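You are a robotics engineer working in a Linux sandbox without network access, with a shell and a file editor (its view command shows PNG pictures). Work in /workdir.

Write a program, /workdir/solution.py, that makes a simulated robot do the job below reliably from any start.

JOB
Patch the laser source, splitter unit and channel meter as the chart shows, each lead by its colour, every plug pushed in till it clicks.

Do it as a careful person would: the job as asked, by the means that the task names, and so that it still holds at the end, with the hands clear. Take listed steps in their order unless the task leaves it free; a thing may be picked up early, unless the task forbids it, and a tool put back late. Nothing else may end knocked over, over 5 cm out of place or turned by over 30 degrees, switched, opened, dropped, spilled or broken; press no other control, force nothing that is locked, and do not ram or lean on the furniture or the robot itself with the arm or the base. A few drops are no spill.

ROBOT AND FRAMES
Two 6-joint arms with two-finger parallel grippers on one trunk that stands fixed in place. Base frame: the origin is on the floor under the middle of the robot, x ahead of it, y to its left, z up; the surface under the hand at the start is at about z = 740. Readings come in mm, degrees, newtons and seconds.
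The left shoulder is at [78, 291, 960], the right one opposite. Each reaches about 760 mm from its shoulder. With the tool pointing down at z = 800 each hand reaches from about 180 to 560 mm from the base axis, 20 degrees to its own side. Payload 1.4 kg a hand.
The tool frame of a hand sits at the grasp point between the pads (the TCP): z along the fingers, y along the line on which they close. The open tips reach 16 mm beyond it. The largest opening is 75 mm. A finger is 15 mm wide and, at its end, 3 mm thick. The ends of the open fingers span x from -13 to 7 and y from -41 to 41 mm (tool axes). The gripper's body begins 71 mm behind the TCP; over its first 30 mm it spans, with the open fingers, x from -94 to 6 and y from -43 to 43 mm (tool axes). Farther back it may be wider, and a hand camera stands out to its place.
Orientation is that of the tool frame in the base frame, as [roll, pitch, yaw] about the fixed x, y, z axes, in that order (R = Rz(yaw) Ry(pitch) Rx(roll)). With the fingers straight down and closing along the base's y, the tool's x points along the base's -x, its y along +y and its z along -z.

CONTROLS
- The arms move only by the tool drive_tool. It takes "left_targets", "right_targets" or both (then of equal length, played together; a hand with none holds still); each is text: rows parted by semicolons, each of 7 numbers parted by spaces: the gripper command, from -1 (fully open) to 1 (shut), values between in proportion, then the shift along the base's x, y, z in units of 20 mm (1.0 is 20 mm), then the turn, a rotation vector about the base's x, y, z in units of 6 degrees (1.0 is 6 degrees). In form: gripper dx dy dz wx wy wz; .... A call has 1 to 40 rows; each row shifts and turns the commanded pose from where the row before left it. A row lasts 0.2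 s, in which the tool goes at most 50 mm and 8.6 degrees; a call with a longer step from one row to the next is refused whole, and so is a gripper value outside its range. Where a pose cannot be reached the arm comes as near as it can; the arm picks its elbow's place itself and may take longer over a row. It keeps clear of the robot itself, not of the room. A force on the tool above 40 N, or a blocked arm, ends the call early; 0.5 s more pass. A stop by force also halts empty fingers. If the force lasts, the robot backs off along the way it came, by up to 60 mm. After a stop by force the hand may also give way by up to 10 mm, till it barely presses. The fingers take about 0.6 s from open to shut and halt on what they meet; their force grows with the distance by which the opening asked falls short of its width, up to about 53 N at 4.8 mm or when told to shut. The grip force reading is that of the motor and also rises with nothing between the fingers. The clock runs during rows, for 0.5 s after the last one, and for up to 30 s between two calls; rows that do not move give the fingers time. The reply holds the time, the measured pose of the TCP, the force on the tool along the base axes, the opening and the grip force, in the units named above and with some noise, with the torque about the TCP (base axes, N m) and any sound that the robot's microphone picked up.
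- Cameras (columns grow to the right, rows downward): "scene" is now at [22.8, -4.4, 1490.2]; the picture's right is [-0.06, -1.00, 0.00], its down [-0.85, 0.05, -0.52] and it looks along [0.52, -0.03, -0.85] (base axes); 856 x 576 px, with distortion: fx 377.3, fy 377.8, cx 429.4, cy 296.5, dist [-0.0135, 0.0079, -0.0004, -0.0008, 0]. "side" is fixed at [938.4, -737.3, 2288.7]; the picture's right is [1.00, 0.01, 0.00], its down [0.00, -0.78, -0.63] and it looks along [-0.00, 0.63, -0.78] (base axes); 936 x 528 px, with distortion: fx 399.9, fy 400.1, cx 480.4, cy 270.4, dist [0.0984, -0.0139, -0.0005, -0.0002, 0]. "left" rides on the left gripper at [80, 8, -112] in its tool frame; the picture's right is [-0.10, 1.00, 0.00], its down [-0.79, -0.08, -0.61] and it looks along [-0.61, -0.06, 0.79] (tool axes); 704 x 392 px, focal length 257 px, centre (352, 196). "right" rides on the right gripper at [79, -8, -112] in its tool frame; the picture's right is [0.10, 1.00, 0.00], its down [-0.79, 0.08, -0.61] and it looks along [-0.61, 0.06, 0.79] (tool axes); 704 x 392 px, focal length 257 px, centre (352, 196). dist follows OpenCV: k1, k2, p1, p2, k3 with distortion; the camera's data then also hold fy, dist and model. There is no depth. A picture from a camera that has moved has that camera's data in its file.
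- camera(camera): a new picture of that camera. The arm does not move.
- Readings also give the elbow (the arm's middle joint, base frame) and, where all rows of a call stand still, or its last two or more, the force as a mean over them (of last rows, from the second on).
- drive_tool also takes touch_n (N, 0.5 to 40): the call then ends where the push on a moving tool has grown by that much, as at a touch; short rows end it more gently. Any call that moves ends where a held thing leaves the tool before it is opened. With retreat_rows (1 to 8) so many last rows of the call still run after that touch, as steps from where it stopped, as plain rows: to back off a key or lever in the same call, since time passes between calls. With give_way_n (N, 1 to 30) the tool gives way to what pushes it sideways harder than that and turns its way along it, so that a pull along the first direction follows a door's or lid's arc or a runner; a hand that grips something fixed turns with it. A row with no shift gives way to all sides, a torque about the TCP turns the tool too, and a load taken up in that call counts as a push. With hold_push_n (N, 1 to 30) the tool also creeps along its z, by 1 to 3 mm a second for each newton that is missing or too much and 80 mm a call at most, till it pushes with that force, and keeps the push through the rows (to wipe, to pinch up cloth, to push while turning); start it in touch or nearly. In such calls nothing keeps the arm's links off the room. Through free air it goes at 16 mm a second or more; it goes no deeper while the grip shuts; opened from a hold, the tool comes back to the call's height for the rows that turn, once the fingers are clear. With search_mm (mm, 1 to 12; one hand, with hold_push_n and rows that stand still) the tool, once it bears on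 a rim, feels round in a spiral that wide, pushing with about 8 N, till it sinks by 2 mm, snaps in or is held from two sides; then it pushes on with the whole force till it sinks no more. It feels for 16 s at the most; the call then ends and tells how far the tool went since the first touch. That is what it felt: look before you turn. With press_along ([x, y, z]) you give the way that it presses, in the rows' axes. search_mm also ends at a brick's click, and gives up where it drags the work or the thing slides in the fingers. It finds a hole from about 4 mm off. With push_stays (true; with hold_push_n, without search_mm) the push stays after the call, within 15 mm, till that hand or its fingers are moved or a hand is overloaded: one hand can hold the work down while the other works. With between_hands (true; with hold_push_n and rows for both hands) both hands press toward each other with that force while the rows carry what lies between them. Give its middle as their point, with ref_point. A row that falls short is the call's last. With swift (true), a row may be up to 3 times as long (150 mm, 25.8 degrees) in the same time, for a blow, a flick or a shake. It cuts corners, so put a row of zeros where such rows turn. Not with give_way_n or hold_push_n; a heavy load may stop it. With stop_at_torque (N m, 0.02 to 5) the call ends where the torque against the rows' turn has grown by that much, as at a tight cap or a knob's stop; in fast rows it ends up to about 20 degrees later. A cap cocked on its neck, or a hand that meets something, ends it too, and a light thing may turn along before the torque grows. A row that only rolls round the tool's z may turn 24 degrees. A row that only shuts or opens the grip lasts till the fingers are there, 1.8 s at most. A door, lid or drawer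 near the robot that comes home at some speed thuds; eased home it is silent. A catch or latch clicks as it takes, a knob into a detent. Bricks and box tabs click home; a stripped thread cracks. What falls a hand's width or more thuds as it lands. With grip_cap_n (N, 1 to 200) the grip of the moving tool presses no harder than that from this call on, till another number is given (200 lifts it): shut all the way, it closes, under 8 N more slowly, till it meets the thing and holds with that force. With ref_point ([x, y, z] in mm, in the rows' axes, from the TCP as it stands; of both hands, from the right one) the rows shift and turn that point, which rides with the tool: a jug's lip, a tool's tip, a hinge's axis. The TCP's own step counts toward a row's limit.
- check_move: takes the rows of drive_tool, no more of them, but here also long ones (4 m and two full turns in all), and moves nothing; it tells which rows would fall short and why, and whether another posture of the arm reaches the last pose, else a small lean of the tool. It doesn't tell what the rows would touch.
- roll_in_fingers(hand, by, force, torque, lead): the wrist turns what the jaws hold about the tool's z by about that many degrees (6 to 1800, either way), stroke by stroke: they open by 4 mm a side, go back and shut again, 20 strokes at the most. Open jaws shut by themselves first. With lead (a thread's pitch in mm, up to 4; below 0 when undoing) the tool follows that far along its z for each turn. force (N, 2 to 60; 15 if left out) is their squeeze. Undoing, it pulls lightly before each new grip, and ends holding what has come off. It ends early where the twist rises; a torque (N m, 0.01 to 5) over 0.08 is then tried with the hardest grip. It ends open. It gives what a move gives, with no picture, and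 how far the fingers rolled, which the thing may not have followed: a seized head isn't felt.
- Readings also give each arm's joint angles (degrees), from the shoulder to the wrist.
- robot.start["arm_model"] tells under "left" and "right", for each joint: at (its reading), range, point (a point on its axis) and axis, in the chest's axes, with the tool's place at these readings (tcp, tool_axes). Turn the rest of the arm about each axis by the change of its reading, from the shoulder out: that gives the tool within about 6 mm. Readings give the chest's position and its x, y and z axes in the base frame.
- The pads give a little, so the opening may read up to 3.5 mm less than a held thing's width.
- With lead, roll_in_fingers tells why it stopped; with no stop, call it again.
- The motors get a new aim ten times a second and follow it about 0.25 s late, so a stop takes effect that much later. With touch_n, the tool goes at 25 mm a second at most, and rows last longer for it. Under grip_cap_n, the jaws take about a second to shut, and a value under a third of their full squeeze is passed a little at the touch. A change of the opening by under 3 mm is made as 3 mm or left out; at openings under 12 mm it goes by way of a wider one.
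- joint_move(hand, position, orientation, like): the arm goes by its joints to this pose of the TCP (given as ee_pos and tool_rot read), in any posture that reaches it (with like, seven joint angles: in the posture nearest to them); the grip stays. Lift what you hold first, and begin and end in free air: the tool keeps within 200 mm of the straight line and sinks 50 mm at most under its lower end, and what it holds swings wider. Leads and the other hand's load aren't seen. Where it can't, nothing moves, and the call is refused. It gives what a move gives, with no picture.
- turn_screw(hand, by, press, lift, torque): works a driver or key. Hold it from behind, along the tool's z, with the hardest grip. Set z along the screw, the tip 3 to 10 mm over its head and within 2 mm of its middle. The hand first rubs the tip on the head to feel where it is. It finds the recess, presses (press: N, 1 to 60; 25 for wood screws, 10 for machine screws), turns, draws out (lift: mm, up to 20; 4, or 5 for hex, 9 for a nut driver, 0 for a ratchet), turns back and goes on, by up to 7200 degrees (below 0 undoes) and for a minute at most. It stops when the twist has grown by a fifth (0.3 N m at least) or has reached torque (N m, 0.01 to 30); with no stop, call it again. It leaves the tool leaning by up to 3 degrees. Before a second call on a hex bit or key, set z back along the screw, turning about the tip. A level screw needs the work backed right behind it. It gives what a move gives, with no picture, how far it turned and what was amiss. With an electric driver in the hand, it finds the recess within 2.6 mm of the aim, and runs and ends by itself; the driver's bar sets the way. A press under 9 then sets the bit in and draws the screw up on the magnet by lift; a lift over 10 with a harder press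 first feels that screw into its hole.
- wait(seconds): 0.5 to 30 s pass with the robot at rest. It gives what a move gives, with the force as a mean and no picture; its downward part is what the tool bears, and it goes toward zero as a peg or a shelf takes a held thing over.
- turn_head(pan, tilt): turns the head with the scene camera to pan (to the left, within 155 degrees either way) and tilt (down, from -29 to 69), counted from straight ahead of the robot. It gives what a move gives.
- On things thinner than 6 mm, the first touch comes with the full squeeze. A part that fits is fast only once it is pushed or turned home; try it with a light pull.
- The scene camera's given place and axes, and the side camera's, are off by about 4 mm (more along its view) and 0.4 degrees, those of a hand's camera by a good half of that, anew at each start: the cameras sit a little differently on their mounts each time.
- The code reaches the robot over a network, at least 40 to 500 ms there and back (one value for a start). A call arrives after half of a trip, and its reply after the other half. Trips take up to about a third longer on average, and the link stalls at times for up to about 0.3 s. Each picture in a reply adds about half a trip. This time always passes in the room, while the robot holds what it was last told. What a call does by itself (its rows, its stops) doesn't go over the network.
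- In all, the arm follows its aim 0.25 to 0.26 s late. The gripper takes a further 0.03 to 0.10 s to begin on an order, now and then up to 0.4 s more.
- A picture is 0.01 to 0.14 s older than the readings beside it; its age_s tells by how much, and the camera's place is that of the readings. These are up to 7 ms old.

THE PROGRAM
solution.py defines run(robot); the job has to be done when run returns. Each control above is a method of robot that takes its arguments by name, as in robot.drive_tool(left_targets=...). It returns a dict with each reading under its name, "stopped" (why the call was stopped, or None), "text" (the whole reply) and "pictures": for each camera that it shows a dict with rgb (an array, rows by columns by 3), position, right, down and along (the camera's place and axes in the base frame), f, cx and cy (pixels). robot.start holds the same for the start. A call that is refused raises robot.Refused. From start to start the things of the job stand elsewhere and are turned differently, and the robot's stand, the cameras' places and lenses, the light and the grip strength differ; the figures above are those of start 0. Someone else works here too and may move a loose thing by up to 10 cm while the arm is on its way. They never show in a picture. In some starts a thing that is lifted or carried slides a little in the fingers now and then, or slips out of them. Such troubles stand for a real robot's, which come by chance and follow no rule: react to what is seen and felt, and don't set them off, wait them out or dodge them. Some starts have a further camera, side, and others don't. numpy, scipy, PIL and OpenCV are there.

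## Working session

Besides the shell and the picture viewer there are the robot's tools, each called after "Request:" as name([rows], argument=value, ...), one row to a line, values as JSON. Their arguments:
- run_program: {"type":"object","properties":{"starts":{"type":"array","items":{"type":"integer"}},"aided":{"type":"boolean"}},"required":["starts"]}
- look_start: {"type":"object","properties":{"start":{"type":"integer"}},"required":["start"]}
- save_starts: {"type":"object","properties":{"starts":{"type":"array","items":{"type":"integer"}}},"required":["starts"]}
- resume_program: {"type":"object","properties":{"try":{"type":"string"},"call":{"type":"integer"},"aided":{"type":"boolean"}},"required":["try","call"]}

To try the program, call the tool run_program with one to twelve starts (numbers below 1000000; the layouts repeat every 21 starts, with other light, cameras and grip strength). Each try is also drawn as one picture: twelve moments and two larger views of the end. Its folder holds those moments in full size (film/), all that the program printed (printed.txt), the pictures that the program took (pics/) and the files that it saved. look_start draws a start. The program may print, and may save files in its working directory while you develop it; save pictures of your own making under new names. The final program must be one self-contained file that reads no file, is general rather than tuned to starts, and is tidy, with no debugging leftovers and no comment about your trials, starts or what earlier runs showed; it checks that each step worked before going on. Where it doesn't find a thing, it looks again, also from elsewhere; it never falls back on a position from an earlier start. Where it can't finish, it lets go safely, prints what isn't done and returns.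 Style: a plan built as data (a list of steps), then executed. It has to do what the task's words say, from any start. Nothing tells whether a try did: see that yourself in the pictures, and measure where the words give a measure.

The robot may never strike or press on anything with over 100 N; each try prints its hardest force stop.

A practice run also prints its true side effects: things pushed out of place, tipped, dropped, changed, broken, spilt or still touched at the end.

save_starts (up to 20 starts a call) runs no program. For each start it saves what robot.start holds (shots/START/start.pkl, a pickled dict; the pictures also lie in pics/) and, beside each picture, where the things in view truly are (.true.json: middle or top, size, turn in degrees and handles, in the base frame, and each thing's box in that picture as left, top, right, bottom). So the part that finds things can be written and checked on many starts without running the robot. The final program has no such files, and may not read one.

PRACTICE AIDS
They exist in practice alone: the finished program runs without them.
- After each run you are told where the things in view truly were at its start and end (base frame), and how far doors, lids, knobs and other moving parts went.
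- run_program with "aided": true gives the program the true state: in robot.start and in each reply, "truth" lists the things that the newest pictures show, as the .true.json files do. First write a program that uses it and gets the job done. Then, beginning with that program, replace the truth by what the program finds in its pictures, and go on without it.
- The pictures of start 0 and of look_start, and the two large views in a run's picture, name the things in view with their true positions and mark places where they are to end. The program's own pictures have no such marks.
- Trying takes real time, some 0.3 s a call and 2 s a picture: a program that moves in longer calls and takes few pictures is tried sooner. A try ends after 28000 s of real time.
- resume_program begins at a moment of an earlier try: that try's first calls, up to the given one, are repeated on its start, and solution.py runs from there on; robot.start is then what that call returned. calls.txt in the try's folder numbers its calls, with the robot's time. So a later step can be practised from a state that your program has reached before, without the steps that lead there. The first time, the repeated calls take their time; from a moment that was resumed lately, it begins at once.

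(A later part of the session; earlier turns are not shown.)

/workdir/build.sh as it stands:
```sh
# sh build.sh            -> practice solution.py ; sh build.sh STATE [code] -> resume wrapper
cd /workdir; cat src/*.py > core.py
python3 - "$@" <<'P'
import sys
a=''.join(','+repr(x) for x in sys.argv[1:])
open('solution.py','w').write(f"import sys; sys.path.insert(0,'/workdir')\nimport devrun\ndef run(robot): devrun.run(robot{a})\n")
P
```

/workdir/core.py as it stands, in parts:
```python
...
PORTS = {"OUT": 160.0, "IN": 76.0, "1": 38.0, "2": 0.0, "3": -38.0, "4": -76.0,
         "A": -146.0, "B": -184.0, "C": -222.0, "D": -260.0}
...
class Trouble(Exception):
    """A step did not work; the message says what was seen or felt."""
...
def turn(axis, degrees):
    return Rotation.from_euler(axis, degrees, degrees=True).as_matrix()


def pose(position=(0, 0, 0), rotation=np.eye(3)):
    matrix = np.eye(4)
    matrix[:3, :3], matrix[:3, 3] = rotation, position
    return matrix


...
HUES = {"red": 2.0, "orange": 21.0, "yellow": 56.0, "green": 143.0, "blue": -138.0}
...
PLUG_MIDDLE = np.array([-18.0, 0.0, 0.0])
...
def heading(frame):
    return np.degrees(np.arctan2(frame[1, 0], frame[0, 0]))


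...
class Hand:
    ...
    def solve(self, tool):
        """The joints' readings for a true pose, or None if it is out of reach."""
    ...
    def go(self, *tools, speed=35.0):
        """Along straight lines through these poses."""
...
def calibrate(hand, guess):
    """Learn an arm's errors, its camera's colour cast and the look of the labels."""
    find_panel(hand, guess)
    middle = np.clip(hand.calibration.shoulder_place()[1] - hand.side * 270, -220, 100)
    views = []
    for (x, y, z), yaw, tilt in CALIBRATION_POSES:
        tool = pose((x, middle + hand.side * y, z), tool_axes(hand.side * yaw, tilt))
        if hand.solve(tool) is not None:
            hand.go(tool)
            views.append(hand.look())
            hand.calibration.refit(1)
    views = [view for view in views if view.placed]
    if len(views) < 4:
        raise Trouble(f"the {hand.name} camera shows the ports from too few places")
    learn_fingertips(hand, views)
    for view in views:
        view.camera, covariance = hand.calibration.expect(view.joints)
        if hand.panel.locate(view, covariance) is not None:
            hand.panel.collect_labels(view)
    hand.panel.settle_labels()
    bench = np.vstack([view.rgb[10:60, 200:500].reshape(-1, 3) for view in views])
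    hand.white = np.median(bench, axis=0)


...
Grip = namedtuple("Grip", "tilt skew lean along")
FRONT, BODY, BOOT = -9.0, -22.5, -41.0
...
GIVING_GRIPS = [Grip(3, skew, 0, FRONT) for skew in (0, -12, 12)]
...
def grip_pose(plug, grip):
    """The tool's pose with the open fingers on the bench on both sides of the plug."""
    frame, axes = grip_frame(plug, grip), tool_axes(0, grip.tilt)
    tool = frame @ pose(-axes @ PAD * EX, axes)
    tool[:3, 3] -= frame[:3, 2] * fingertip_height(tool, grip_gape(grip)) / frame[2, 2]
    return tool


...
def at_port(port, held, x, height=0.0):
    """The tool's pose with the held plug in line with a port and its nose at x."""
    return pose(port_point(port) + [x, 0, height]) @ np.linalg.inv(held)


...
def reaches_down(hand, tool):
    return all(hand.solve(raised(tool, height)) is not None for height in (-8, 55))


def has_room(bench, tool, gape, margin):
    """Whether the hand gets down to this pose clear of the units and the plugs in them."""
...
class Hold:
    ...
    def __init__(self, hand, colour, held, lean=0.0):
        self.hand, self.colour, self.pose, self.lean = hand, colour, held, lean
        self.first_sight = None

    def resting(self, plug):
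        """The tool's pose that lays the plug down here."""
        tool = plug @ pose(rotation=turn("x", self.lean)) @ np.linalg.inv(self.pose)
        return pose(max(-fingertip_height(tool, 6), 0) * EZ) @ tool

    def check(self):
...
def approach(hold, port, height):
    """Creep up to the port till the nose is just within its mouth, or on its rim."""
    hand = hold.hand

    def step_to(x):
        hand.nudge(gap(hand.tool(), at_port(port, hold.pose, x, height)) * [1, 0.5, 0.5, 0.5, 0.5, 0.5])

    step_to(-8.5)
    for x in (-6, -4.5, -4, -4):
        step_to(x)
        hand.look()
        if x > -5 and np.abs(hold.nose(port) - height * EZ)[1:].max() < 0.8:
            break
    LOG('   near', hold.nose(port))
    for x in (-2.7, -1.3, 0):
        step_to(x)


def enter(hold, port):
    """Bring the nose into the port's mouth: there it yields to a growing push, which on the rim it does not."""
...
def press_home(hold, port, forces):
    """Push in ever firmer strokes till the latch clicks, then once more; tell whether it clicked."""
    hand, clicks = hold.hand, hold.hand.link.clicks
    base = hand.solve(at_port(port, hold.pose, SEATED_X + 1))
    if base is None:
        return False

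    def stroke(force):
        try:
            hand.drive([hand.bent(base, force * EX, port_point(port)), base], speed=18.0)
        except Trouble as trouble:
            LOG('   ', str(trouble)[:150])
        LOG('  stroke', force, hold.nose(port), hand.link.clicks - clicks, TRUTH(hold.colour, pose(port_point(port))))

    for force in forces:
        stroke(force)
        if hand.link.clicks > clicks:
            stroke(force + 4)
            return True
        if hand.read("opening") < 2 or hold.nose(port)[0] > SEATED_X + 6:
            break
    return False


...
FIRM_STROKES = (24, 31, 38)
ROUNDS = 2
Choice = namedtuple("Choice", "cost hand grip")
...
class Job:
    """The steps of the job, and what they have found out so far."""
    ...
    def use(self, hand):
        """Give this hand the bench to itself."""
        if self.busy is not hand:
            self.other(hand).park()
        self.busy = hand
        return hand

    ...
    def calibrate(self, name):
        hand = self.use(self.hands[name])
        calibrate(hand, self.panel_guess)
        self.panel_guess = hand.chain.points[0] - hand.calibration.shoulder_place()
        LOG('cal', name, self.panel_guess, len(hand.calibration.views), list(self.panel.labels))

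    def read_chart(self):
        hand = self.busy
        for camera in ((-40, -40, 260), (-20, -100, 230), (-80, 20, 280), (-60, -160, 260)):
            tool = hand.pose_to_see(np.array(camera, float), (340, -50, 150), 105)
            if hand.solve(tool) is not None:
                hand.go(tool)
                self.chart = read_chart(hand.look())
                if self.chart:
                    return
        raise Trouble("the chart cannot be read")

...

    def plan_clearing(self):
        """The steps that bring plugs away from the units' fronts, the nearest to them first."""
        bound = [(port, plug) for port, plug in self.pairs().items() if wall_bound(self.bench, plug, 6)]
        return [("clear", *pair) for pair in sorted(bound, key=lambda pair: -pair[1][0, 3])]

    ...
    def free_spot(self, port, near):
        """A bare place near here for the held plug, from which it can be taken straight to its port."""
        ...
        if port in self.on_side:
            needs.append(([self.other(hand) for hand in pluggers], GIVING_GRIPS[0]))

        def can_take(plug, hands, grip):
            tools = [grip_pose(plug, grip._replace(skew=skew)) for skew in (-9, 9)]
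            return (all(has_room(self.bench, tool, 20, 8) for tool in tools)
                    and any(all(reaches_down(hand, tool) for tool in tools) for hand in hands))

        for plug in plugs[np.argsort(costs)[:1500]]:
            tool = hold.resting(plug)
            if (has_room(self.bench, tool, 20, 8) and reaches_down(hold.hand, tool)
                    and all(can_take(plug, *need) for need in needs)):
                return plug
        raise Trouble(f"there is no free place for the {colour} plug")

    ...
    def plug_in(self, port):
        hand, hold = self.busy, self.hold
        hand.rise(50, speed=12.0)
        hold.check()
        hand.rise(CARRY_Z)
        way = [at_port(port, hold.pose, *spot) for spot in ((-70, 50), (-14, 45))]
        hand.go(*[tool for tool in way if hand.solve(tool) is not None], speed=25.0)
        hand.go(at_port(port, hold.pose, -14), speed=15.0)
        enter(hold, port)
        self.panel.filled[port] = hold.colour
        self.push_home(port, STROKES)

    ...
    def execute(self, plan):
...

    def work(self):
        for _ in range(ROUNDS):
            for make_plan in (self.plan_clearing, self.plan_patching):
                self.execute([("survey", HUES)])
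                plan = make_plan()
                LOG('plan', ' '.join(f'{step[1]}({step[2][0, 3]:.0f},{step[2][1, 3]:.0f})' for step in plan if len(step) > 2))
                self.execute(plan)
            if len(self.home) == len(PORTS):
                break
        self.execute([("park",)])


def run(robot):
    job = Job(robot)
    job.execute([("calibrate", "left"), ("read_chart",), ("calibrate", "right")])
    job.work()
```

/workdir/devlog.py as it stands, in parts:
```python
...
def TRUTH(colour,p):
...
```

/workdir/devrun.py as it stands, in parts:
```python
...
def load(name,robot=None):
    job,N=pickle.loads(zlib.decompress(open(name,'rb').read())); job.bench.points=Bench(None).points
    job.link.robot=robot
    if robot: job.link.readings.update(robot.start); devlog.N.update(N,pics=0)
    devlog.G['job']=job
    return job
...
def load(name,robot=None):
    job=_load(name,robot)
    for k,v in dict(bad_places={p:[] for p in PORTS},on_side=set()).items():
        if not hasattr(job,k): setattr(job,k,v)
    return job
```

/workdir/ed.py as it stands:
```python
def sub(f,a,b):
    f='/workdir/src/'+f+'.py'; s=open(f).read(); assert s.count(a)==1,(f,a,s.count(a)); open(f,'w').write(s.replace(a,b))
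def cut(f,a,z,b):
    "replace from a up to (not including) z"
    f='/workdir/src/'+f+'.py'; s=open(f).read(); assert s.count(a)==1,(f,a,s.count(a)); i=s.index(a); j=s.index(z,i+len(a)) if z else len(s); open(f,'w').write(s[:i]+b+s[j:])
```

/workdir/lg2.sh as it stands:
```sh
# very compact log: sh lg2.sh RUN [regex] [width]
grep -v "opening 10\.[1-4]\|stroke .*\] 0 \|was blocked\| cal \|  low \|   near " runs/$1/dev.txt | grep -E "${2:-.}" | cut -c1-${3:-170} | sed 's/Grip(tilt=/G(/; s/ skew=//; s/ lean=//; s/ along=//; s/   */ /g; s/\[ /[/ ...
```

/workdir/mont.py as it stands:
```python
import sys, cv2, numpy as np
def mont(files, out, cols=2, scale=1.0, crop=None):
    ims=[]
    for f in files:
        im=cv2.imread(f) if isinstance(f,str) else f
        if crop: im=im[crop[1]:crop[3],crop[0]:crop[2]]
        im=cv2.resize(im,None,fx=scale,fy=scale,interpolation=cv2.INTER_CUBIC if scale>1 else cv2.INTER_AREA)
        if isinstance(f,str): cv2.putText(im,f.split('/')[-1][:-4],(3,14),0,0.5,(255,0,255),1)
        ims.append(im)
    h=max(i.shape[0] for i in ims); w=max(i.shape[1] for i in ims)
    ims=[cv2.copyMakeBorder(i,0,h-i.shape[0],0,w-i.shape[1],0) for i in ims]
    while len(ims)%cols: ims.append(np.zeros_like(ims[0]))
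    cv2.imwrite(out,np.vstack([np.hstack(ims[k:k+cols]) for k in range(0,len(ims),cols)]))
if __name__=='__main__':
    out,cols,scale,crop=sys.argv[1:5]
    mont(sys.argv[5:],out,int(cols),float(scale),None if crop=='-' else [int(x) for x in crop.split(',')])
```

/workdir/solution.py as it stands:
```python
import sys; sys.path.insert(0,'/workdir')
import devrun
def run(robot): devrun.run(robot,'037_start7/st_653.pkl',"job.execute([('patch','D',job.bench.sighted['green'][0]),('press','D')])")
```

Request:
resume_program(try="037_start7", call=653, aided=true)

```text
start 7: the program ran to its end; ended at 1318 s after 166 calls; force stops 0; side effects: none; picture: runs/042_start7/film.png
truly, at the start (base frame, mm): red test lead middle [283.0, 41.0, 742.0]; red test plug middle [286.0, 269.0, 745.0], turned -1.0 degrees; red test plug middle [280.0, -188.0, 745.0], turned 179.0 degrees; yellow test lead middle [404.0, 95.0, 743.0]; yellow test plug middle [456.0, 316.0, 745.0], turned -11.0 degrees; yellow test plug middle [348.0, -126.0, 745.0], turned 169.0 degrees; blue test lead middle [352.0, 144.0, 743.0]; blue test plug middle [311.0, 368.0, 745.0], turned 11.0 degrees; blue test plug middle [395.0, -79.0, 745.0], turned -172.0 degrees; green test lead middle [434.0, 133.0, 742.0]; green test plug middle [389.0, 357.0, 745.0], turned 11.0 degrees; green test plug middle [476.0, -91.0, 745.0], turned -171.0 degrees; orange test lead middle [496.0, -67.0, 742.0]; orange test plug middle [511.0, 161.0, 745.0], turned -4.0 degrees; orange test plug middle [481.0, -295.0, 745.0], turned 176.0 degrees; splice deck middle [360.0, -690.0, 746.0], turned -93.0 degrees
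truly, at the end (base frame, mm): red test lead middle [283.0, 41.0, 742.0]; red test plug middle [286.0, 269.0, 745.0], turned -1.0 degrees; red test plug middle [280.0, -188.0, 745.0], turned 179.0 degrees; yellow test lead middle [407.0, 130.0, 762.0]; yellow test plug middle [488.0, 235.0, 782.0], turned -90.0 degrees; yellow test plug middle [488.0, 151.0, 782.0], turned -90.0 degrees; blue test lead middle [359.0, 143.0, 744.0]; blue test plug middle [311.0, 366.0, 745.0], turned 12.0 degrees; blue test plug middle [396.0, -81.0, 745.0], turned -163.0 degrees; green test lead middle [397.0, 10.0, 753.0]; green test plug middle [488.0, 37.0, 782.0], turned -90.0 degrees; green test plug middle [424.0, -169.0, 747.0], turned -60.0 degrees; orange test lead middle [376.0, -25.0, 760.0]; orange test plug middle [488.0, 75.0, 782.0], turned 90.0 degrees; orange test plug middle [488.0, -71.0, 782.0], turned -90.0 degrees
port D: there is no free place for the green plug
port D: there is no free place for the green plug
port D: there is no free place for the green plug
port D: there is no free place for the green plug
port D: there is no free place for the green plug
port D: there is no free place for the green plug
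port D: there is no free place for the green plug
port D: there is no free place for the green plug
port D: there is no free place for the green plug
port D: there is no free place for the green plug
port D: there is no free place for the green plug
port D: there is no free place for the green plug
port D: there is no free place for the green plug
port D: there is no free place for the green plug
port D: there is no free place for the green plug
port D: there is no free place for the green plug
```

```bash
cd /workdir && sh lg2.sh $(ls runs | tail -1) . 200
```

```text
[656 p 1 855] fetch green D [-77.66 -271.33 4.16] -62 right G(35,0,0,-22.5) 0.1 T(415 -172 747 y28 t84 z739-756)
[664 p 3 864] touch share 0.84 miss [-4.51 1.15 0.63] [-74.57 -275.96 2.86] True T(415 -172 747 y28 t84 z739-756)
[671 p 4 871] touch share 0.73 miss [-1.88 0.08 0.57] [-73.9 -277.53 2.32] True T(415 -172 747 y28 t84 z739-756)
[672 p 4 873] opening 9.0
[672 p 4 873] TROUBLE D there is no free place for the green plug
[672 p 4 873] TROUBLE2 D there is no free place for the green plug
[679 p 6 916] fetch green D [-77.4 -271.33 4.2] -62 right G(35,0,0,-22.5) 0.1 T(415 -172 747 y28 t84 z739-756)
[688 p 8 926] touch share 0.63 miss [-3.61 2.31 0.57] [-75.13 -274.85 3.19] True T(415 -172 747 y28 t84 z739-756)
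[693 p 9 931] touch share 1.0 miss [-0.2 1.16 2.74] [-75.16 -274.54 2.85] True T(415 -172 747 y28 t84 z739-756)
[694 p 9 933] opening 9.0
[694 p 9 933] TROUBLE D there is no free place for the green plug
[694 p 9 933] TROUBLE2 D there is no free place for the green plug
[701 p 11 976] fetch green D [-75.77 -270.94 4.16] -62 right G(35,0,0,-22.5) 0.1 T(417 -172 747 y28 t84 z739-756)
[709 p 13 985] touch share 0.58 miss [-5.07 0.39 0.73] [-72.76 -276.08 2.68] True T(417 -172 747 y28 t84 z739-756)
[716 p 14 992] touch share 0.96 miss [0.22 1.16 0.58] [-72.49 -275.99 2.19] True T(417 -172 747 y28 t84 z739-756)
[717 p 14 994] opening 9.0
[717 p 14 994] TROUBLE D there is no free place for the green plug
[717 p 14 994] TROUBLE2 D there is no free place for the green plug
[724 p 16 1037] fetch green D [-75.57 -270.64 4.4] -62 right G(35,0,0,-22.5) 0.1 T(417 -171 747 y28 t84 z739-756)
[732 p 18 1046] touch share 0.7 miss [-4.85 0.9 0.52] [-72.2 -276.65 2.41] True T(417 -171 747 y28 t84 z739-756)
[740 p 19 1054] touch share 0.94 miss [-0.74 2.76 0.68] [-72.26 -276.41 2.08] True T(417 -171 747 y28 t84 z739-756)
[741 p 19 1056] opening 9.0
[741 p 19 1056] TROUBLE D there is no free place for the green plug
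[741 p 19 1056] TROUBLE2 D there is no free place for the green plug
[748 p 21 1099] fetch green D [-74.47 -270.4 4.27] -62 right G(35,0,0,-22.5) 0.1 T(418 -171 747 y28 t84 z739-756)
[755 p 23 1107] touch share 0.66 miss [-4.12 1.28 0.6] [-71.19 -276.04 2.46] True T(418 -171 747 y28 t84 z739-756)
[762 p 24 1114] touch share 1.0 miss [-0.44 1.16 0.77] [-70.97 -275.73 2.12] True T(418 -171 747 y28 t84 z739-756)
[763 p 24 1116] opening 9.0
[763 p 24 1116] TROUBLE D there is no free place for the green plug
[763 p 24 1116] TROUBLE2 D there is no free place for the green plug
[770 p 26 1159] fetch green D [-73.59 -270.24 4.27] -62 right G(35,0,0,-22.5) 0.1 T(419 -171 747 y28 t84 z739-756)
[777 p 28 1167] touch share 0.57 miss [-3.33 0.54 0.5] [-71.21 -274.26 2.9] True T(419 -171 747 y28 t84 z739-756)
[778 p 28 1169] opening 9.0
[778 p 28 1169] TROUBLE D there is no free place for the green plug
[778 p 28 1169] TROUBLE2 D there is no free place for the green plug
[785 p 30 1212] fetch green D [-72.04 -270.05 4.07] -61 right G(35,0,0,-22.5) 0.1 T(420 -170 747 y29 t84 z739-756)
[792 p 32 1220] touch share 0.78 miss [-2.93 2.36 0.57] [-68.91 -274.1 2.85] True T(420 -170 747 y29 t84 z739-756)
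[793 p 32 1222] opening 9.0
[793 p 32 1222] TROUBLE D there is no free place for the green plug
[793 p 32 1222] TROUBLE2 D there is no free place for the green plug
[800 p 34 1265] fetch green D [-70.88 -269.29 4.18] -61 right G(35,0,0,-22.5) 0.1 T(421 -170 747 y29 t84 z739-756)
[808 p 36 1274] touch share 0.62 miss [-3.99 2.3 0.61] [-68.08 -273.79 2.92] True T(421 -170 747 y29 t84 z739-756)
[816 p 37 1282] touch share 0.94 miss [-0.34 1.28 0.52] [-67.9 -273.95 2.35] True T(421 -170 747 y29 t84 z739-756)
[817 p 37 1284] opening 9.0
[817 p 37 1284] TROUBLE D there is no free place for the green plug
[817 p 37 1284] TROUBLE2 D there is no free place for the green plug
[819 p 37 1318] home 5 missing ['1', '4', 'B', 'C', 'D'] cpu 494.3
```

```bash
cd /workdir && cat > t_give.py <<'E'
from off import *
import devrun,time
core.LOG=core.TRUTH=lambda *a:None
job=devrun.load('runs/'+sys.argv[1]); print(job.panel_guess)
for hand,g in ((job.hands['left'],GIVING_GRIPS[0]),(job.hands['right'],Grip(30,0,0,BODY)),(job.hands['right'],GIVING_GRIPS[0]),(job.hands['left'],Grip(30,0,0,BODY))):
 print(hand.name,g)
 for x in (-60,-100,-140,-180,-220):
  s=f'{x:5d}: '
  for h in (-90,-60,-30,0,30,60,90):
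    ok=[y for y in range(-400,330,20) if reaches_down(hand,grip_pose(pose((x,y,4.9),turn('z',h))@pose(-PLUG_MIDDLE),g))]
    s+=f'{h}[{ok[0]}:{ok[-1]}] ' if ok else f'{h}[] '
  print(s)
E
python3 t_give.py 037_start7/st_653.pkl; python3 - <<'E'
import json,glob,pickle
import numpy as np
for s in range(21):
    f=glob.glob(f'/workdir/shots/{s}/pics/*scene*.true.json') or glob.glob(f'/workdir/shots/{s}/**/*.true.json',recursive=True)
    t=json.load(open(f[0])); t=t.get('things',t) if isinstance(t,dict) else t
    if s==0: print([x['name'] for x in t])
E
cat t_org.py | head -20
```

```text
[519.89  72.9  739.3 ]
left Grip(tilt=3, skew=0, lean=0, along=-9.0)
  -60: -90[-80:320] -60[-60:320] -30[-60:320] 0[-60:320] 30[-100:320] 60[-120:320] 90[20:320] 
 -100: -90[-120:320] -60[-100:320] -30[-100:320] 0[-120:320] 30[-140:320] 60[-160:320] 90[40:320] 
 -140: -90[-140:320] -60[-140:320] -30[-140:320] 0[-160:320] 30[-180:320] 60[-200:320] 90[60:320] 
 -180: -90[-160:320] -60[-160:320] -30[-160:320] 0[-180:320] 30[-200:320] 60[-200:320] 90[80:320] 
 -220: -90[-180:320] -60[-180:320] -30[-200:320] 0[-200:320] 30[-220:320] 60[-140:320] 90[100:320] 
right Grip(tilt=30, skew=0, lean=0, along=-22.5)
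  -60: -90[-400:-280] -60[-400:-80] -30[-400:-20] 0[-400:40] 30[-400:60] 60[-400:80] 90[-400:40] 
 -100: -90[-400:-300] -60[-400:-60] -30[-400:0] 0[-400:60] 30[-400:100] 60[-400:100] 90[-400:80] 
 -140: -90[-400:-320] -60[-400:-60] -30[-400:20] 0[-400:80] 30[-400:120] 60[-400:140] 90[-400:120] 
 -180: -90[-400:-340] -60[-400:-120] -30[-400:40] 0[-400:100] 30[-400:140] 60[-400:160] 90[-400:140] 
 -220: -90[-400:-340] -60[-400:-160] -30[] 0[] 30[] 60[-400:180] 90[-380:160] 
right Grip(tilt=3, skew=0, lean=0, along=-9.0)
  -60: -90[-400:-160] -60[-400:-40] -30[-400:-80] 0[-400:-120] 30[-400:-120] 60[-400:-120] 90[-400:-100] 
 -100: -90[-400:-180] -60[-400:0] -30[-400:-40] 0[-400:-60] 30[-400:-60] 60[-400:-60] 90[-400:-60] 
 -140: -90[-400:-200] -60[-400:40] -30[-400:20] 0[-400:-20] 30[-400:-20] 60[-400:-20] 90[-400:-20] 
 -180: -90[-400:-220] -60[-400:60] -30[-400:40] 0[-400:20] 30[-400:0] 60[-400:0] 90[-400:20] 
 -220: -90[-400:-240] -60[-400:0] -30[-400:80] 0[-400:40] 30[-400:40] 60[-400:20] 90[-400:40] 
left Grip(tilt=30, skew=0, lean=0, along=-22.5)
  -60: -90[-200:280] -60[-240:320] -30[-240:320] 0[-200:320] 30[-140:320] 60[-80:320] 90[140:320] 
 -100: -90[-240:260] -60[-260:320] -30[-260:320] 0[-220:320] 30[-160:320] 60[-100:320] 90[160:320] 
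 -140: -90[-280:260] -60[-300:320] -30[-280:320] 0[-240:320] 30[-180:320] 60[-80:320] 90[160:320] 
 -180: -90[-300:240] -60[-320:320] -30[-300:320] 0[] 30[-200:320] 60[-20:320] 90[180:320] 
 -220: -90[-320:240] -60[-320:320] -30[] 0[] 30[] 60[40:320] 90[200:320] 
['red test lead', 'red test plug', 'red test plug', 'yellow test lead', 'yellow test plug', 'yellow test plug', 'blue test lead', 'blue test plug', 'blue test plug', 'green test lead', 'green test plug', 'green test plug', 'orange test lead', 'orange test plug', 'orange test plug']
from off import *
out={}
for n in range(21):
    s=pickle.load(open(f'shots/{n}/start.pkl','rb')); p=s['pictures']['scene']; im=np.asarray(p['rgb']).astype(np.float32)
    K=np.array([[p['f'],0,p['cx']],[0,p.get('fy',p['f']),p['cy']],[0,0,1]]); dist=np.array(p.get('dist',[0]*5),float)
    C=picture_pose(p)
    xs,ys=np.meshgrid(np.arange(380,850,2.),np.arange(-450,500,2.),indexing='ij'); P=np.dstack([xs,ys,np.full_like(xs,817.5)]).reshape(-1,3)
    L=(P-C[:3,3])@C[:3,:3]; px=cv2.projectPoints(L,np.zeros(3),np.zeros(3),K,dist)[0].reshape(xs.shape+(2,)).astype(np.float32)
    o=cv2.remap(im,px[...,0],px[...,1],cv2.INTER_LINEAR)
    m=((o[...,2]-o[...,0]>35)).astype(np.uint8); m=cv2.morphologyEx(m,cv2.MORPH_OPEN,np.ones((7,7))); m=cv2.morphologyEx(m,cv2.MORPH_CLOSE,np.ones((15,15)))
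    k,lab,st,ce=cv2.connectedComponentsWithStats(m); i=1+np.argmax(st[1:,4]); r=cv2.minAreaRect(np.argwhere(lab==i).astype(np.float32))
    x1=380+2*(st[i,1]+st[i,3]); y0=-450+2*st[i,0]; y1=y0+2*st[i,2]
    out[n]=(x1,y0,y1); print(n,'far x',x1,'y',y0,y1,'ang',round(r[2]%90,1),[round(v) for v in r[1]])
pickle.dump(out,open('org_raw.pkl','wb'))
```

```bash
cd /workdir && cat > /tmp/e6.py <<'E'
from ed import *
cut('g_job','        for plug in plugs[np.argsort(costs)[:1500]]:','        raise Trouble(f"there is no free','''        while costs.min() < np.inf:
            best = np.argmin(costs)
            plug, tool = plugs[best], hold.resting(plugs[best])
            if (all(can_take(plug, *need) for need in needs[::-1])
                    and has_room(self.bench, tool, 20, 8) and reaches_down(hold.hand, tool)):
                return plug
            costs[(np.abs(grid - grid[best]) < [11, 30, 1, 1, 1, 1]).all(1)] = np.inf
''')
E
python3 /tmp/e6.py; sh build.sh 042_start7/st_653.pkl "job.execute([('patch','D',job.bench.sighted['green'][0])])"; sh build.sh 037_start7/st_653.pkl "job.execute([('patch','D',job.bench.sighted['green'][0]),('press','D')])"; cat > t_fs.py <<'E'
from off import *
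import devrun,time
core.LOG=core.TRUTH=lambda *a:None
job=devrun.load('runs/042_start7/st_672.pkl'); t=time.time()
s=job.free_spot('D',pose((-74,-277,4.9),turn('z',-62))); print(s[:3,3],heading(s),time.time()-t)
E
python3 t_fs.py; python3 -c "
import pickle;d=pickle.load(open('/workdir/org_raw.pkl','rb'));print({k:(int(v[0]),int(v[1])) for k,v in d.items()})"
```

```text
[-136.46 -161.95    4.9 ] 13.000000000000002 2.2026619911193848
{0: (574, -206), 1: (614, -106), 2: (716, -220), 3: (716, -234), 4: (630, 4), 5: (716, -198), 6: (670, -168), 7: (728, -214), 8: (714, -208), 9: (548, -210), 10: (664, -256), 11: (726, -216), 12: (640, -68), 13: (716, -172), 14: (624, -58), 15: (706, -210), 16: (734, -162), 17: (644, -10), 18: (574, -88), 19: (606, 20), 20: (728, -210)}
```

Request:
resume_program(try="037_start7", call=653, aided=true)

```text
start 7: the program ran to its end; ended at 1043 s after 154 calls; force stops 0; side effects: none; picture: runs/043_start7/film.png
truly, at the start (base frame, mm): red test lead middle [283.0, 41.0, 742.0]; red test plug middle [286.0, 269.0, 745.0], turned -1.0 degrees; red test plug middle [280.0, -188.0, 745.0], turned 179.0 degrees; yellow test lead middle [404.0, 95.0, 743.0]; yellow test plug middle [456.0, 316.0, 745.0], turned -11.0 degrees; yellow test plug middle [348.0, -126.0, 745.0], turned 169.0 degrees; blue test lead middle [352.0, 144.0, 743.0]; blue test plug middle [311.0, 368.0, 745.0], turned 11.0 degrees; blue test plug middle [395.0, -79.0, 745.0], turned -172.0 degrees; green test lead middle [434.0, 133.0, 742.0]; green test plug middle [389.0, 357.0, 745.0], turned 11.0 degrees; green test plug middle [476.0, -91.0, 745.0], turned -171.0 degrees; orange test lead middle [496.0, -67.0, 742.0];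 orange test plug middle [511.0, 161.0, 745.0], turned -4.0 degrees; orange test plug middle [481.0, -295.0, 745.0], turned 176.0 degrees; splice deck middle [360.0, -690.0, 746.0], turned -93.0 degrees
truly, at the end (base frame, mm): red test lead middle [283.0, 41.0, 742.0]; red test plug middle [286.0, 269.0, 745.0], turned -1.0 degrees; red test plug middle [280.0, -188.0, 745.0], turned 179.0 degrees; yellow test lead middle [409.0, 127.0, 762.0]; yellow test plug middle [488.0, 235.0, 782.0], turned -90.0 degrees; yellow test plug middle [488.0, 151.0, 782.0], turned -90.0 degrees; blue test lead middle [365.0, 132.0, 745.0]; blue test plug middle [314.0, 354.0, 745.0], turned 13.0 degrees; blue test plug middle [401.0, -94.0, 747.0], turned -165.0 degrees; green test lead middle [408.0, -34.0, 760.0]; green test plug middle [488.0, 37.0, 782.0], turned -90.0 degrees; green test plug middle [488.0, -185.0, 782.0], turned 91.0 degrees; orange test lead middle [375.0, -21.0, 763.0]; orange test plug middle [488.0, 75.0, 782.0], turned 90.0 degrees; orange test plug middle [488.0, -71.0, 782.0], turned -90.0 degrees; patch chart middle [851.0, 24.0, 873.0], turned -92.0 degrees
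```

```bash
cd /workdir && sh lg2.sh $(ls runs | tail -1) . 200 | head -70
```

```text
[656 p 1 855] fetch green D [-77.71 -271.12 4.1] -62 right G(35,0,0,-22.5) 0.1 T(415 -172 747 y28 t84 z739-756)
[664 p 3 864] touch share 0.72 miss [-4.89 0.99 0.56] [-74.76 -277.4 2.44] True T(415 -172 747 y28 t84 z739-756)
[671 p 4 871] touch share 0.96 miss [-0.46 -1.17 0.61] [-74.35 -277.02 1.87] True T(415 -172 747 y28 t84 z739-756)
[672 p 4 873] opening 9.0
[672 p 4 873] move to [-136.43 -162.08 4.9] 12.59 0.0
[679 p 4 887] laid T(338 -93 748 y101 t85 z740-756)
[685 p 5 901] fetch green D [-141.06 -164.55 5.05] 12 left G(3,0,0,-9.0) 0.1 T(338 -95 747 y13 t90 z740-753)
[694 p 7 910] touch share 0.81 miss [-0.14 -0.37 -0.02] [-140.04 -163.8 6.14] False T(338 -95 747 y13 t90 z740-753)
[695 p 7 912] opening 8.9
[697 p 7 917] offer -70 -149.0 45
[703 p 9 926] taking True [0.49 -0.56 0.95] T(413 -71 846 y-178 t90 z838-854)
[706 p 10 928] taking True [-0.14 -0.07 1.23] T(413 -71 846 y-178 t90 z838-854)
[709 p 11 930] taking True [-0.32 0.58 -0.17] T(413 -71 846 y-178 t90 z839-854)
[712 p 13 932] taken [-0.25 -1. -0.06 -0.02 -0.04 -0.06]
[716 p 14 940] hold 0.72 [0.51 -0.17 -0.79] 10.3 T(413 -71 846 y-178 t91 z838-854)
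[722 p 15 948] hold 0.68 [0.41 0.31 -2.07] 10.2 T(467 -186 782 y-180 t90 z777-787)
[738 p 21 962] enter 0.2 [-0.19 2.84 0.01] [-0.05 2.89 -0.03] T(478 -182 782 y-179 t90 z777-787)
[743 p 22 969] hold 0.69 [0.24 0.29 -1.98] 10.2 T(467 -186 781 y-180 t90 z776-786)
[759 p 28 983] enter 0.2 [-2.39 0.21 -1.41] [-2.28 0.24 -1.45] T(478 -184 780 y-180 t89 z775-785)
[764 p 29 989] hold 0.63 [0.38 0.21 -1.7] 10.2 T(468 -187 781 y-180 t90 z776-786)
[780 p 35 1003] enter 0.2 [-2.43 0.98 -0.77] [-2.32 1. -0.73] T(477 -184 781 y-179 t89 z775-786)
[785 p 36 1009] hold 0.65 [0.32 0.28 -1.84] 10.2 T(467 -186 782 y-180 t90 z777-787)
[801 p 42 1023] enter 0.2 [-0.11 -0.44 0.65] [2.47 -0.42 0.66] T(482 -185 782 y-180 t90 z777-787)
[804 p 42 1034] stroke 17 [9.07 -0.56 0.21] 1 T(488 -185 782 y-179 t91 z776-787)
[805 p 42 1039] stroke 21 [9.07 -0.55 0.07] 1 T(488 -185 782 y-179 t91 z776-787)
[805 p 42 1039] pressed D True [9.07 -0.55 0.07] T(488 -185 782 y-179 t91 z776-787)
[807 p 42 1043] home 6 missing ['1', '4', 'B', 'C'] cpu 7.52
```

```bash
cd /workdir
cat > /tmp/e7.py <<'E'
from ed import *
sub('g_job','ROUNDS = 2','ROUNDS = 4')
sub('g_job','''        hand = self.use(self.hands[name])
        calibrate(hand, self.panel_guess)''','''        hand = self.use(self.hands[name])
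        calibrate(hand, self.panel_guess)''')
sub('g_job','''    def plan_clearing(self):
        """The steps that bring plugs away from the units' fronts, the nearest to them first."""
''','''    def plan_set_up(self):
        steps = [("calibrate", name) for name, hand in self.hands.items() if hand.white is None]
        return steps if self.chart else steps[:1] + [("read_chart",)] + steps[1:]

    def plan_survey(self):
        return [("survey", HUES)]

    def plan_clearing(self):
        """The steps that bring plugs away from the units' fronts, the nearest to them first."""
''')
sub('g_job','''        hand = self.busy
        for camera in ((-40, -40, 260)''','''        hand = self.busy
        for camera in ((-40, -40, 260)''')
sub('g_job','''            if hand.solve(tool) is not None:
                hand.go(tool)
                self.chart = read_chart''','''            if hand.white is not None and hand.solve(tool) is not None:
                hand.go(tool)
                self.chart = read_chart''')
sub('g_job','''        hand.go(at_port(port, hold.pose, -14), speed=15.0)
        enter(hold, port)''','''        hand.go(at_port(port, hold.pose, -14), speed=15.0)
        enter(hold, port)''')
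sub('f_work','''        self.first_sight = None

''','''        self.first_sight = None
        self.clicks_before = hand.link.clicks

    def clicked(self):
        return self.hand.link.clicks > self.clicks_before

''')
sub('f_work','''    hand, clicks = hold.hand, hold.hand.link.clicks
''','''    hand = hold.hand
''')
sub('f_work',"hand.link.clicks - clicks, TRUTH","int(hold.clicked()), TRUTH")
sub('f_work',"        if hand.link.clicks > clicks:\n","        if hold.clicked():\n")
cut('g_job','    def work(self):',None,'''    def work(self):
        for _ in range(ROUNDS):
            self.execute(self.plan_set_up())
            if not self.plan_set_up():
                for make_plan in (self.plan_survey, self.plan_clearing, self.plan_survey, self.plan_patching):
                    plan = make_plan()
                    LOG('plan', ' '.join(f'{step[1]}({step[2][0, 3]:.0f},{step[2][1, 3]:.0f})' for step in plan if len(step) > 2))
                    self.execute(plan)
            if len(self.home) == len(PORTS):
                break
        self.execute([("park",)])

    def report(self):
        empty = [port for port in PORTS if port not in self.panel.filled]
        loose = [port for port in self.panel.filled if port not in self.home]
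        for ports, state in ((empty, "no plug is in"), (loose, "no click was heard at")):
            if ports:
                print(f"Not done: {state} {', '.join(ports)}.")
        if not empty and not loose:
            print("All ten plugs have clicked and show seated.")


def run(robot):
    job = Job(robot)
    job.work()
    job.report()
''')
E
python3 /tmp/e7.py; sh build.sh
```

```text
(no output)
```

Request:
run_program(starts=[10,8,5,13], aided=true)

```text
start 10: the program ran to its end; ended at 1654 s after 1111 calls; force stops 0; side effects: none; picture: runs/044_start10/film.png
truly, at the start (base frame, mm): red test lead middle [279.0, -78.0, 742.0]; red test plug middle [244.0, 148.0, 745.0], turned 9.0 degrees; red test plug middle [314.0, -303.0, 745.0], turned -171.0 degrees; yellow test lead middle [275.0, -49.0, 742.0]; yellow test plug middle [305.0, 178.0, 745.0], turned -8.0 degrees; yellow test plug middle [245.0, -275.0, 745.0], turned 172.0 degrees; blue test lead middle [463.0, -112.0, 742.0]; blue test plug middle [440.0, 115.0, 745.0], turned 3.0 degrees; blue test plug middle [487.0, -339.0, 745.0], turned -174.0 degrees; green test lead middle [428.0, 149.0, 743.0]; green test plug middle [394.0, 370.0, 745.0], turned 22.0 degrees; green test plug middle [432.0, -78.0, 745.0], turned -176.0 degrees; orange test lead middle [422.0, 53.0, 742.0]; orange test plug middle [454.0, 275.0, 745.0], turned -9.0 degrees; orange test plug middle [386.0, -167.0, 745.0], turned 174.0 degrees; splice deck middle [310.0, -690.0, 746.0], turned -93.0 degrees
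truly, at the end (base frame, mm): red test lead middle [342.0, -45.0, 755.0]; red test plug middle [438.0, -1.0, 782.0], turned -90.0 degrees; red test plug middle [438.0, -109.0, 782.0], turned -90.0 degrees; yellow test lead middle [356.0, 131.0, 759.0]; yellow test plug middle [438.0, 235.0, 782.0], turned -90.0 degrees; yellow test plug middle [438.0, 151.0, 782.0], turned -90.0 degrees; blue test lead middle [354.0, -39.0, 754.0]; blue test plug middle [438.0, 113.0, 782.0], turned -90.0 degrees; blue test plug middle [438.0, -147.0, 782.0], turned -90.0 degrees; green test lead middle [358.0, -50.0, 756.0]; green test plug middle [438.0, 37.0, 782.0], turned -90.0 degrees; green test plug middle [438.0, -185.0, 782.0], turned 90.0 degrees; orange test lead middle [339.0, -39.0, 756.0]; orange test plug middle [438.0, 75.0, 782.0], turned -90.0 degrees; orange test plug middle [438.0, -71.0, 782.0], turned -90.0 degrees; splice deck middle [310.0, -690.0, 746.0], turned -93.0 degrees
port D: the fingers do not come down beside the green plug
port D: the fingers do not come down beside the green plug
port D: the grip on the green plug is 8.7 mm wide
port D: the green plug lies on its narrow side
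port D: the grip on the green plug is 10.8 mm wide
port D: the green plug lies on its broad side
port D: the green plug lies on its narrow side
port D: the grip on the green plug is 11.5 mm wide
port D: the grip on the green plug is 11.2 mm wide
port D: the grip on the green plug is 11.5 mm wide
All ten plugs have clicked and show seated.

start 8: the program ran to its end; ended at 994 s after 593 calls; force stops 0; side effects: none; picture: runs/044_start8/film.png
truly, at the start (base frame, mm): red test lead middle [314.0, -98.0, 742.0]; red test plug middle [334.0, 130.0, 745.0], turned -5.0 degrees; red test plug middle [294.0, -325.0, 745.0], turned 175.0 degrees; yellow test lead middle [353.0, 82.0, 742.0]; yellow test plug middle [362.0, 311.0, 745.0], turned -2.0 degrees; yellow test plug middle [345.0, -146.0, 745.0], turned 178.0 degrees; blue test lead middle [461.0, -45.0, 742.0]; blue test plug middle [500.0, 181.0, 745.0], turned -10.0 degrees; blue test plug middle [421.0, -270.0, 745.0], turned 170.0 degrees; green test lead middle [415.0, 155.0, 742.0]; green test plug middle [414.0, 384.0, 745.0], turned 0.0 degrees; green test plug middle [417.0, -73.0, 745.0], turned -180.0 degrees; orange test lead middle [449.0, 69.0, 743.0]; orange test plug middle [445.0, 298.0, 745.0], turned 1.0 degrees; orange test plug middle [453.0, -159.0, 745.0], turned -180.0 degrees; splice deck middle [360.0, -690.0, 746.0], turned -93.0 degrees
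truly, at the end (base frame, mm): red test lead middle [376.0, -85.0, 759.0]; red test plug middle [488.0, -1.0, 782.0], turned -90.0 degrees; red test plug middle [488.0, -109.0, 782.0], turned -90.0 degrees; yellow test lead middle [387.0, 145.0, 759.0]; yellow test plug middle [488.0, 235.0, 782.0], turned -90.0 degrees; yellow test plug middle [488.0, 151.0, 782.0], turned -90.0 degrees; blue test lead middle [396.0, -31.0, 755.0]; blue test plug middle [488.0, 113.0, 782.0], turned -90.0 degrees; blue test plug middle [488.0, -147.0, 782.0], turned -90.0 degrees; green test lead middle [413.0, -42.0, 753.0]; green test plug middle [488.0, 37.0, 782.0], turned -90.0 degrees; green test plug middle [488.0, -185.0, 782.0], turned 90.0 degrees; orange test lead middle [405.0, 48.0, 755.0]; orange test plug middle [488.0, 75.0, 782.0], turned -90.0 degrees; orange test plug middle [488.0, -71.0, 782.0], turned -90.0 degrees; splice deck middle [360.0, -690.0, 746.0], turned -93.0 degrees
port D: the green plug lies on its narrow side
All ten plugs have clicked and show seated.

start 5: the program ran to its end; ended at 1483 s after 1019 calls; force stops 0; side effects: none; picture: runs/044_start5/film.png
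truly, at the start (base frame, mm): red test lead middle [294.0, -61.0, 742.0]; red test plug middle [289.0, 167.0, 745.0], turned 1.0 degrees; red test plug middle [300.0, -290.0, 745.0], turned -179.0 degrees; yellow test lead middle [361.0, 111.0, 742.0]; yellow test plug middle [384.0, 338.0, 745.0], turned -6.0 degrees; yellow test plug middle [339.0, -117.0, 745.0], turned 174.0 degrees; blue test lead middle [396.0, -64.0, 742.0]; blue test plug middle [413.0, 160.0, 745.0], turned -23.0 degrees; blue test plug middle [416.0, -291.0, 745.0], turned -175.0 degrees; green test lead middle [507.0, 126.0, 742.0]; green test plug middle [523.0, 354.0, 745.0], turned -4.0 degrees; green test plug middle [489.0, -101.0, 745.0], turned 175.0 degrees; orange test lead middle [504.0, -46.0, 742.0]; orange test plug middle [499.0, 182.0, 745.0], turned 5.0 degrees; orange test plug middle [497.0, -275.0, 745.0], turned 178.0 degrees
truly, at the end (base frame, mm): red test lead middle [371.0, -59.0, 759.0]; red test plug middle [488.0, -1.0, 782.0], turned -90.0 degrees; red test plug middle [488.0, -109.0, 782.0], turned -90.0 degrees; yellow test lead middle [432.0, 158.0, 770.0]; yellow test plug middle [488.0, 235.0, 782.0], turned 89.0 degrees; yellow test plug middle [488.0, 151.0, 782.0], turned -89.0 degrees; blue test lead middle [397.0, -38.0, 757.0]; blue test plug middle [488.0, 113.0, 782.0], turned -90.0 degrees; blue test plug middle [488.0, -147.0, 782.0], turned -90.0 degrees; green test lead middle [431.0, -23.0, 764.0]; green test plug middle [488.0, 37.0, 782.0], turned -90.0 degrees; green test plug middle [488.0, -185.0, 782.0], turned -90.0 degrees; orange test lead middle [410.0, -32.0, 756.0]; orange test plug middle [488.0, 75.0, 782.0], turned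 -90.0 degrees; orange test plug middle [488.0, -71.0, 782.0], turned -90.0 degrees; splice deck middle [360.0, -690.0, 746.0], turned -93.0 degrees
port 2: the orange plug does not find the mouth of port 2
port OUT: the yellow plug lies on its narrow side
port OUT: the grip on the yellow plug is 0.0 mm wide
port OUT: the yellow plug lies on its broad side
All ten plugs have clicked and show seated.

start 13: the program ran to its end; ended at 1594 s after 1036 calls; force stops 4, the hardest at 40 N; side effects: none; picture: runs/044_start13/film.png
truly, at the start (base frame, mm): red test lead middle [311.0, -3.0, 742.0]; red test plug middle [304.0, 225.0, 745.0], turned 2.0 degrees; red test plug middle [319.0, -232.0, 745.0], turned -178.0 degrees; yellow test lead middle [393.0, 153.0, 742.0]; yellow test plug middle [388.0, 382.0, 745.0], turned 1.0 degrees; yellow test plug middle [397.0, -75.0, 745.0], turned -179.0 degrees; blue test lead middle [375.0, 30.0, 742.0]; blue test plug middle [378.0, 259.0, 745.0], turned -1.0 degrees; blue test plug middle [372.0, -198.0, 745.0], turned 179.0 degrees; green test lead middle [498.0, 141.0, 742.0]; green test plug middle [498.0, 369.0, 745.0], turned 0.0 degrees; green test plug middle [499.0, -88.0, 745.0], turned -180.0 degrees; orange test lead middle [478.0, 29.0, 742.0]; orange test plug middle [471.0, 258.0, 745.0], turned 2.0 degrees; orange test plug middle [486.0, -199.0, 745.0], turned -178.0 degrees
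truly, at the end (base frame, mm): red test lead middle [380.0, -41.0, 762.0]; red test plug middle [488.0, -1.0, 782.0], turned -90.0 degrees; red test plug middle [488.0, -109.0, 782.0], turned 90.0 degrees; yellow test lead middle [373.0, 180.0, 758.0]; yellow test plug middle [488.0, 235.0, 782.0], turned -90.0 degrees; yellow test plug middle [488.0, 151.0, 782.0], turned -90.0 degrees; blue test lead middle [387.0, -11.0, 757.0]; blue test plug middle [488.0, 113.0, 782.0], turned -90.0 degrees; blue test plug middle [488.0, -147.0, 782.0], turned -90.0 degrees; green test lead middle [413.0, -36.0, 754.0]; green test plug middle [488.0, 37.0, 782.0], turned -90.0 degrees; green test plug middle [488.0, -185.0, 782.0], turned 90.0 degrees; orange test lead middle [402.0, 19.0, 756.0]; orange test plug middle [488.0, 75.0, 782.0], turned -90.0 degrees; orange test plug middle [488.0, -71.0, 782.0], turned 90.0 degrees; splice deck middle [360.0, -690.0, 746.0], turned -93.0 degrees
port D: the green plug lies on its narrow side
port A: the grip on the orange plug is 13.1 mm wide
port A: the grip on the orange plug is 13.3 mm wide
port A: the orange plug lies on its narrow side
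port B: the red plug lies on its narrow side
port B: the left arm stopped: left hand out of reach, approached as far as the arm can
All ten plugs have clicked and show seated.
```

```bash
cd /workdir; ls -d runs/044*; for r in runs/044*; do echo $r; tail -1 $r/dev.txt; ls -l --time-style=full-iso $r/core_used.py $r/dev.txt | cut -c30-; done
```

```text
runs/044_start10
runs/044_start13
runs/044_start5
runs/044_start8
runs/044_start10
[1111 p246  1653] home 10 missing [] cpu 51.16
5 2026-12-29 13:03:36.142850486 +0000 runs/044_start10/core_used.py
9 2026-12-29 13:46:01.259604163 +0000 runs/044_start10/dev.txt
runs/044_start13
[1036 p240  1594] home 10 missing [] cpu 44.51
5 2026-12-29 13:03:35.447452630 +0000 runs/044_start13/core_used.py
9 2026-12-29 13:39:05.391584282 +0000 runs/044_start13/dev.txt
runs/044_start5
[1019 p264  1482] home 10 missing [] cpu 40.56
5 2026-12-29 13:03:35.799375825 +0000 runs/044_start5/core_used.py
1 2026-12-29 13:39:38.859585882 +0000 runs/044_start5/dev.txt
runs/044_start8
[ 593 p145   994] home 10 missing [] cpu 25.17
5 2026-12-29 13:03:33.669833461 +0000 runs/044_start8/core_used.py
0 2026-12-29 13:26:19.955547689 +0000 runs/044_start8/dev.txt
```

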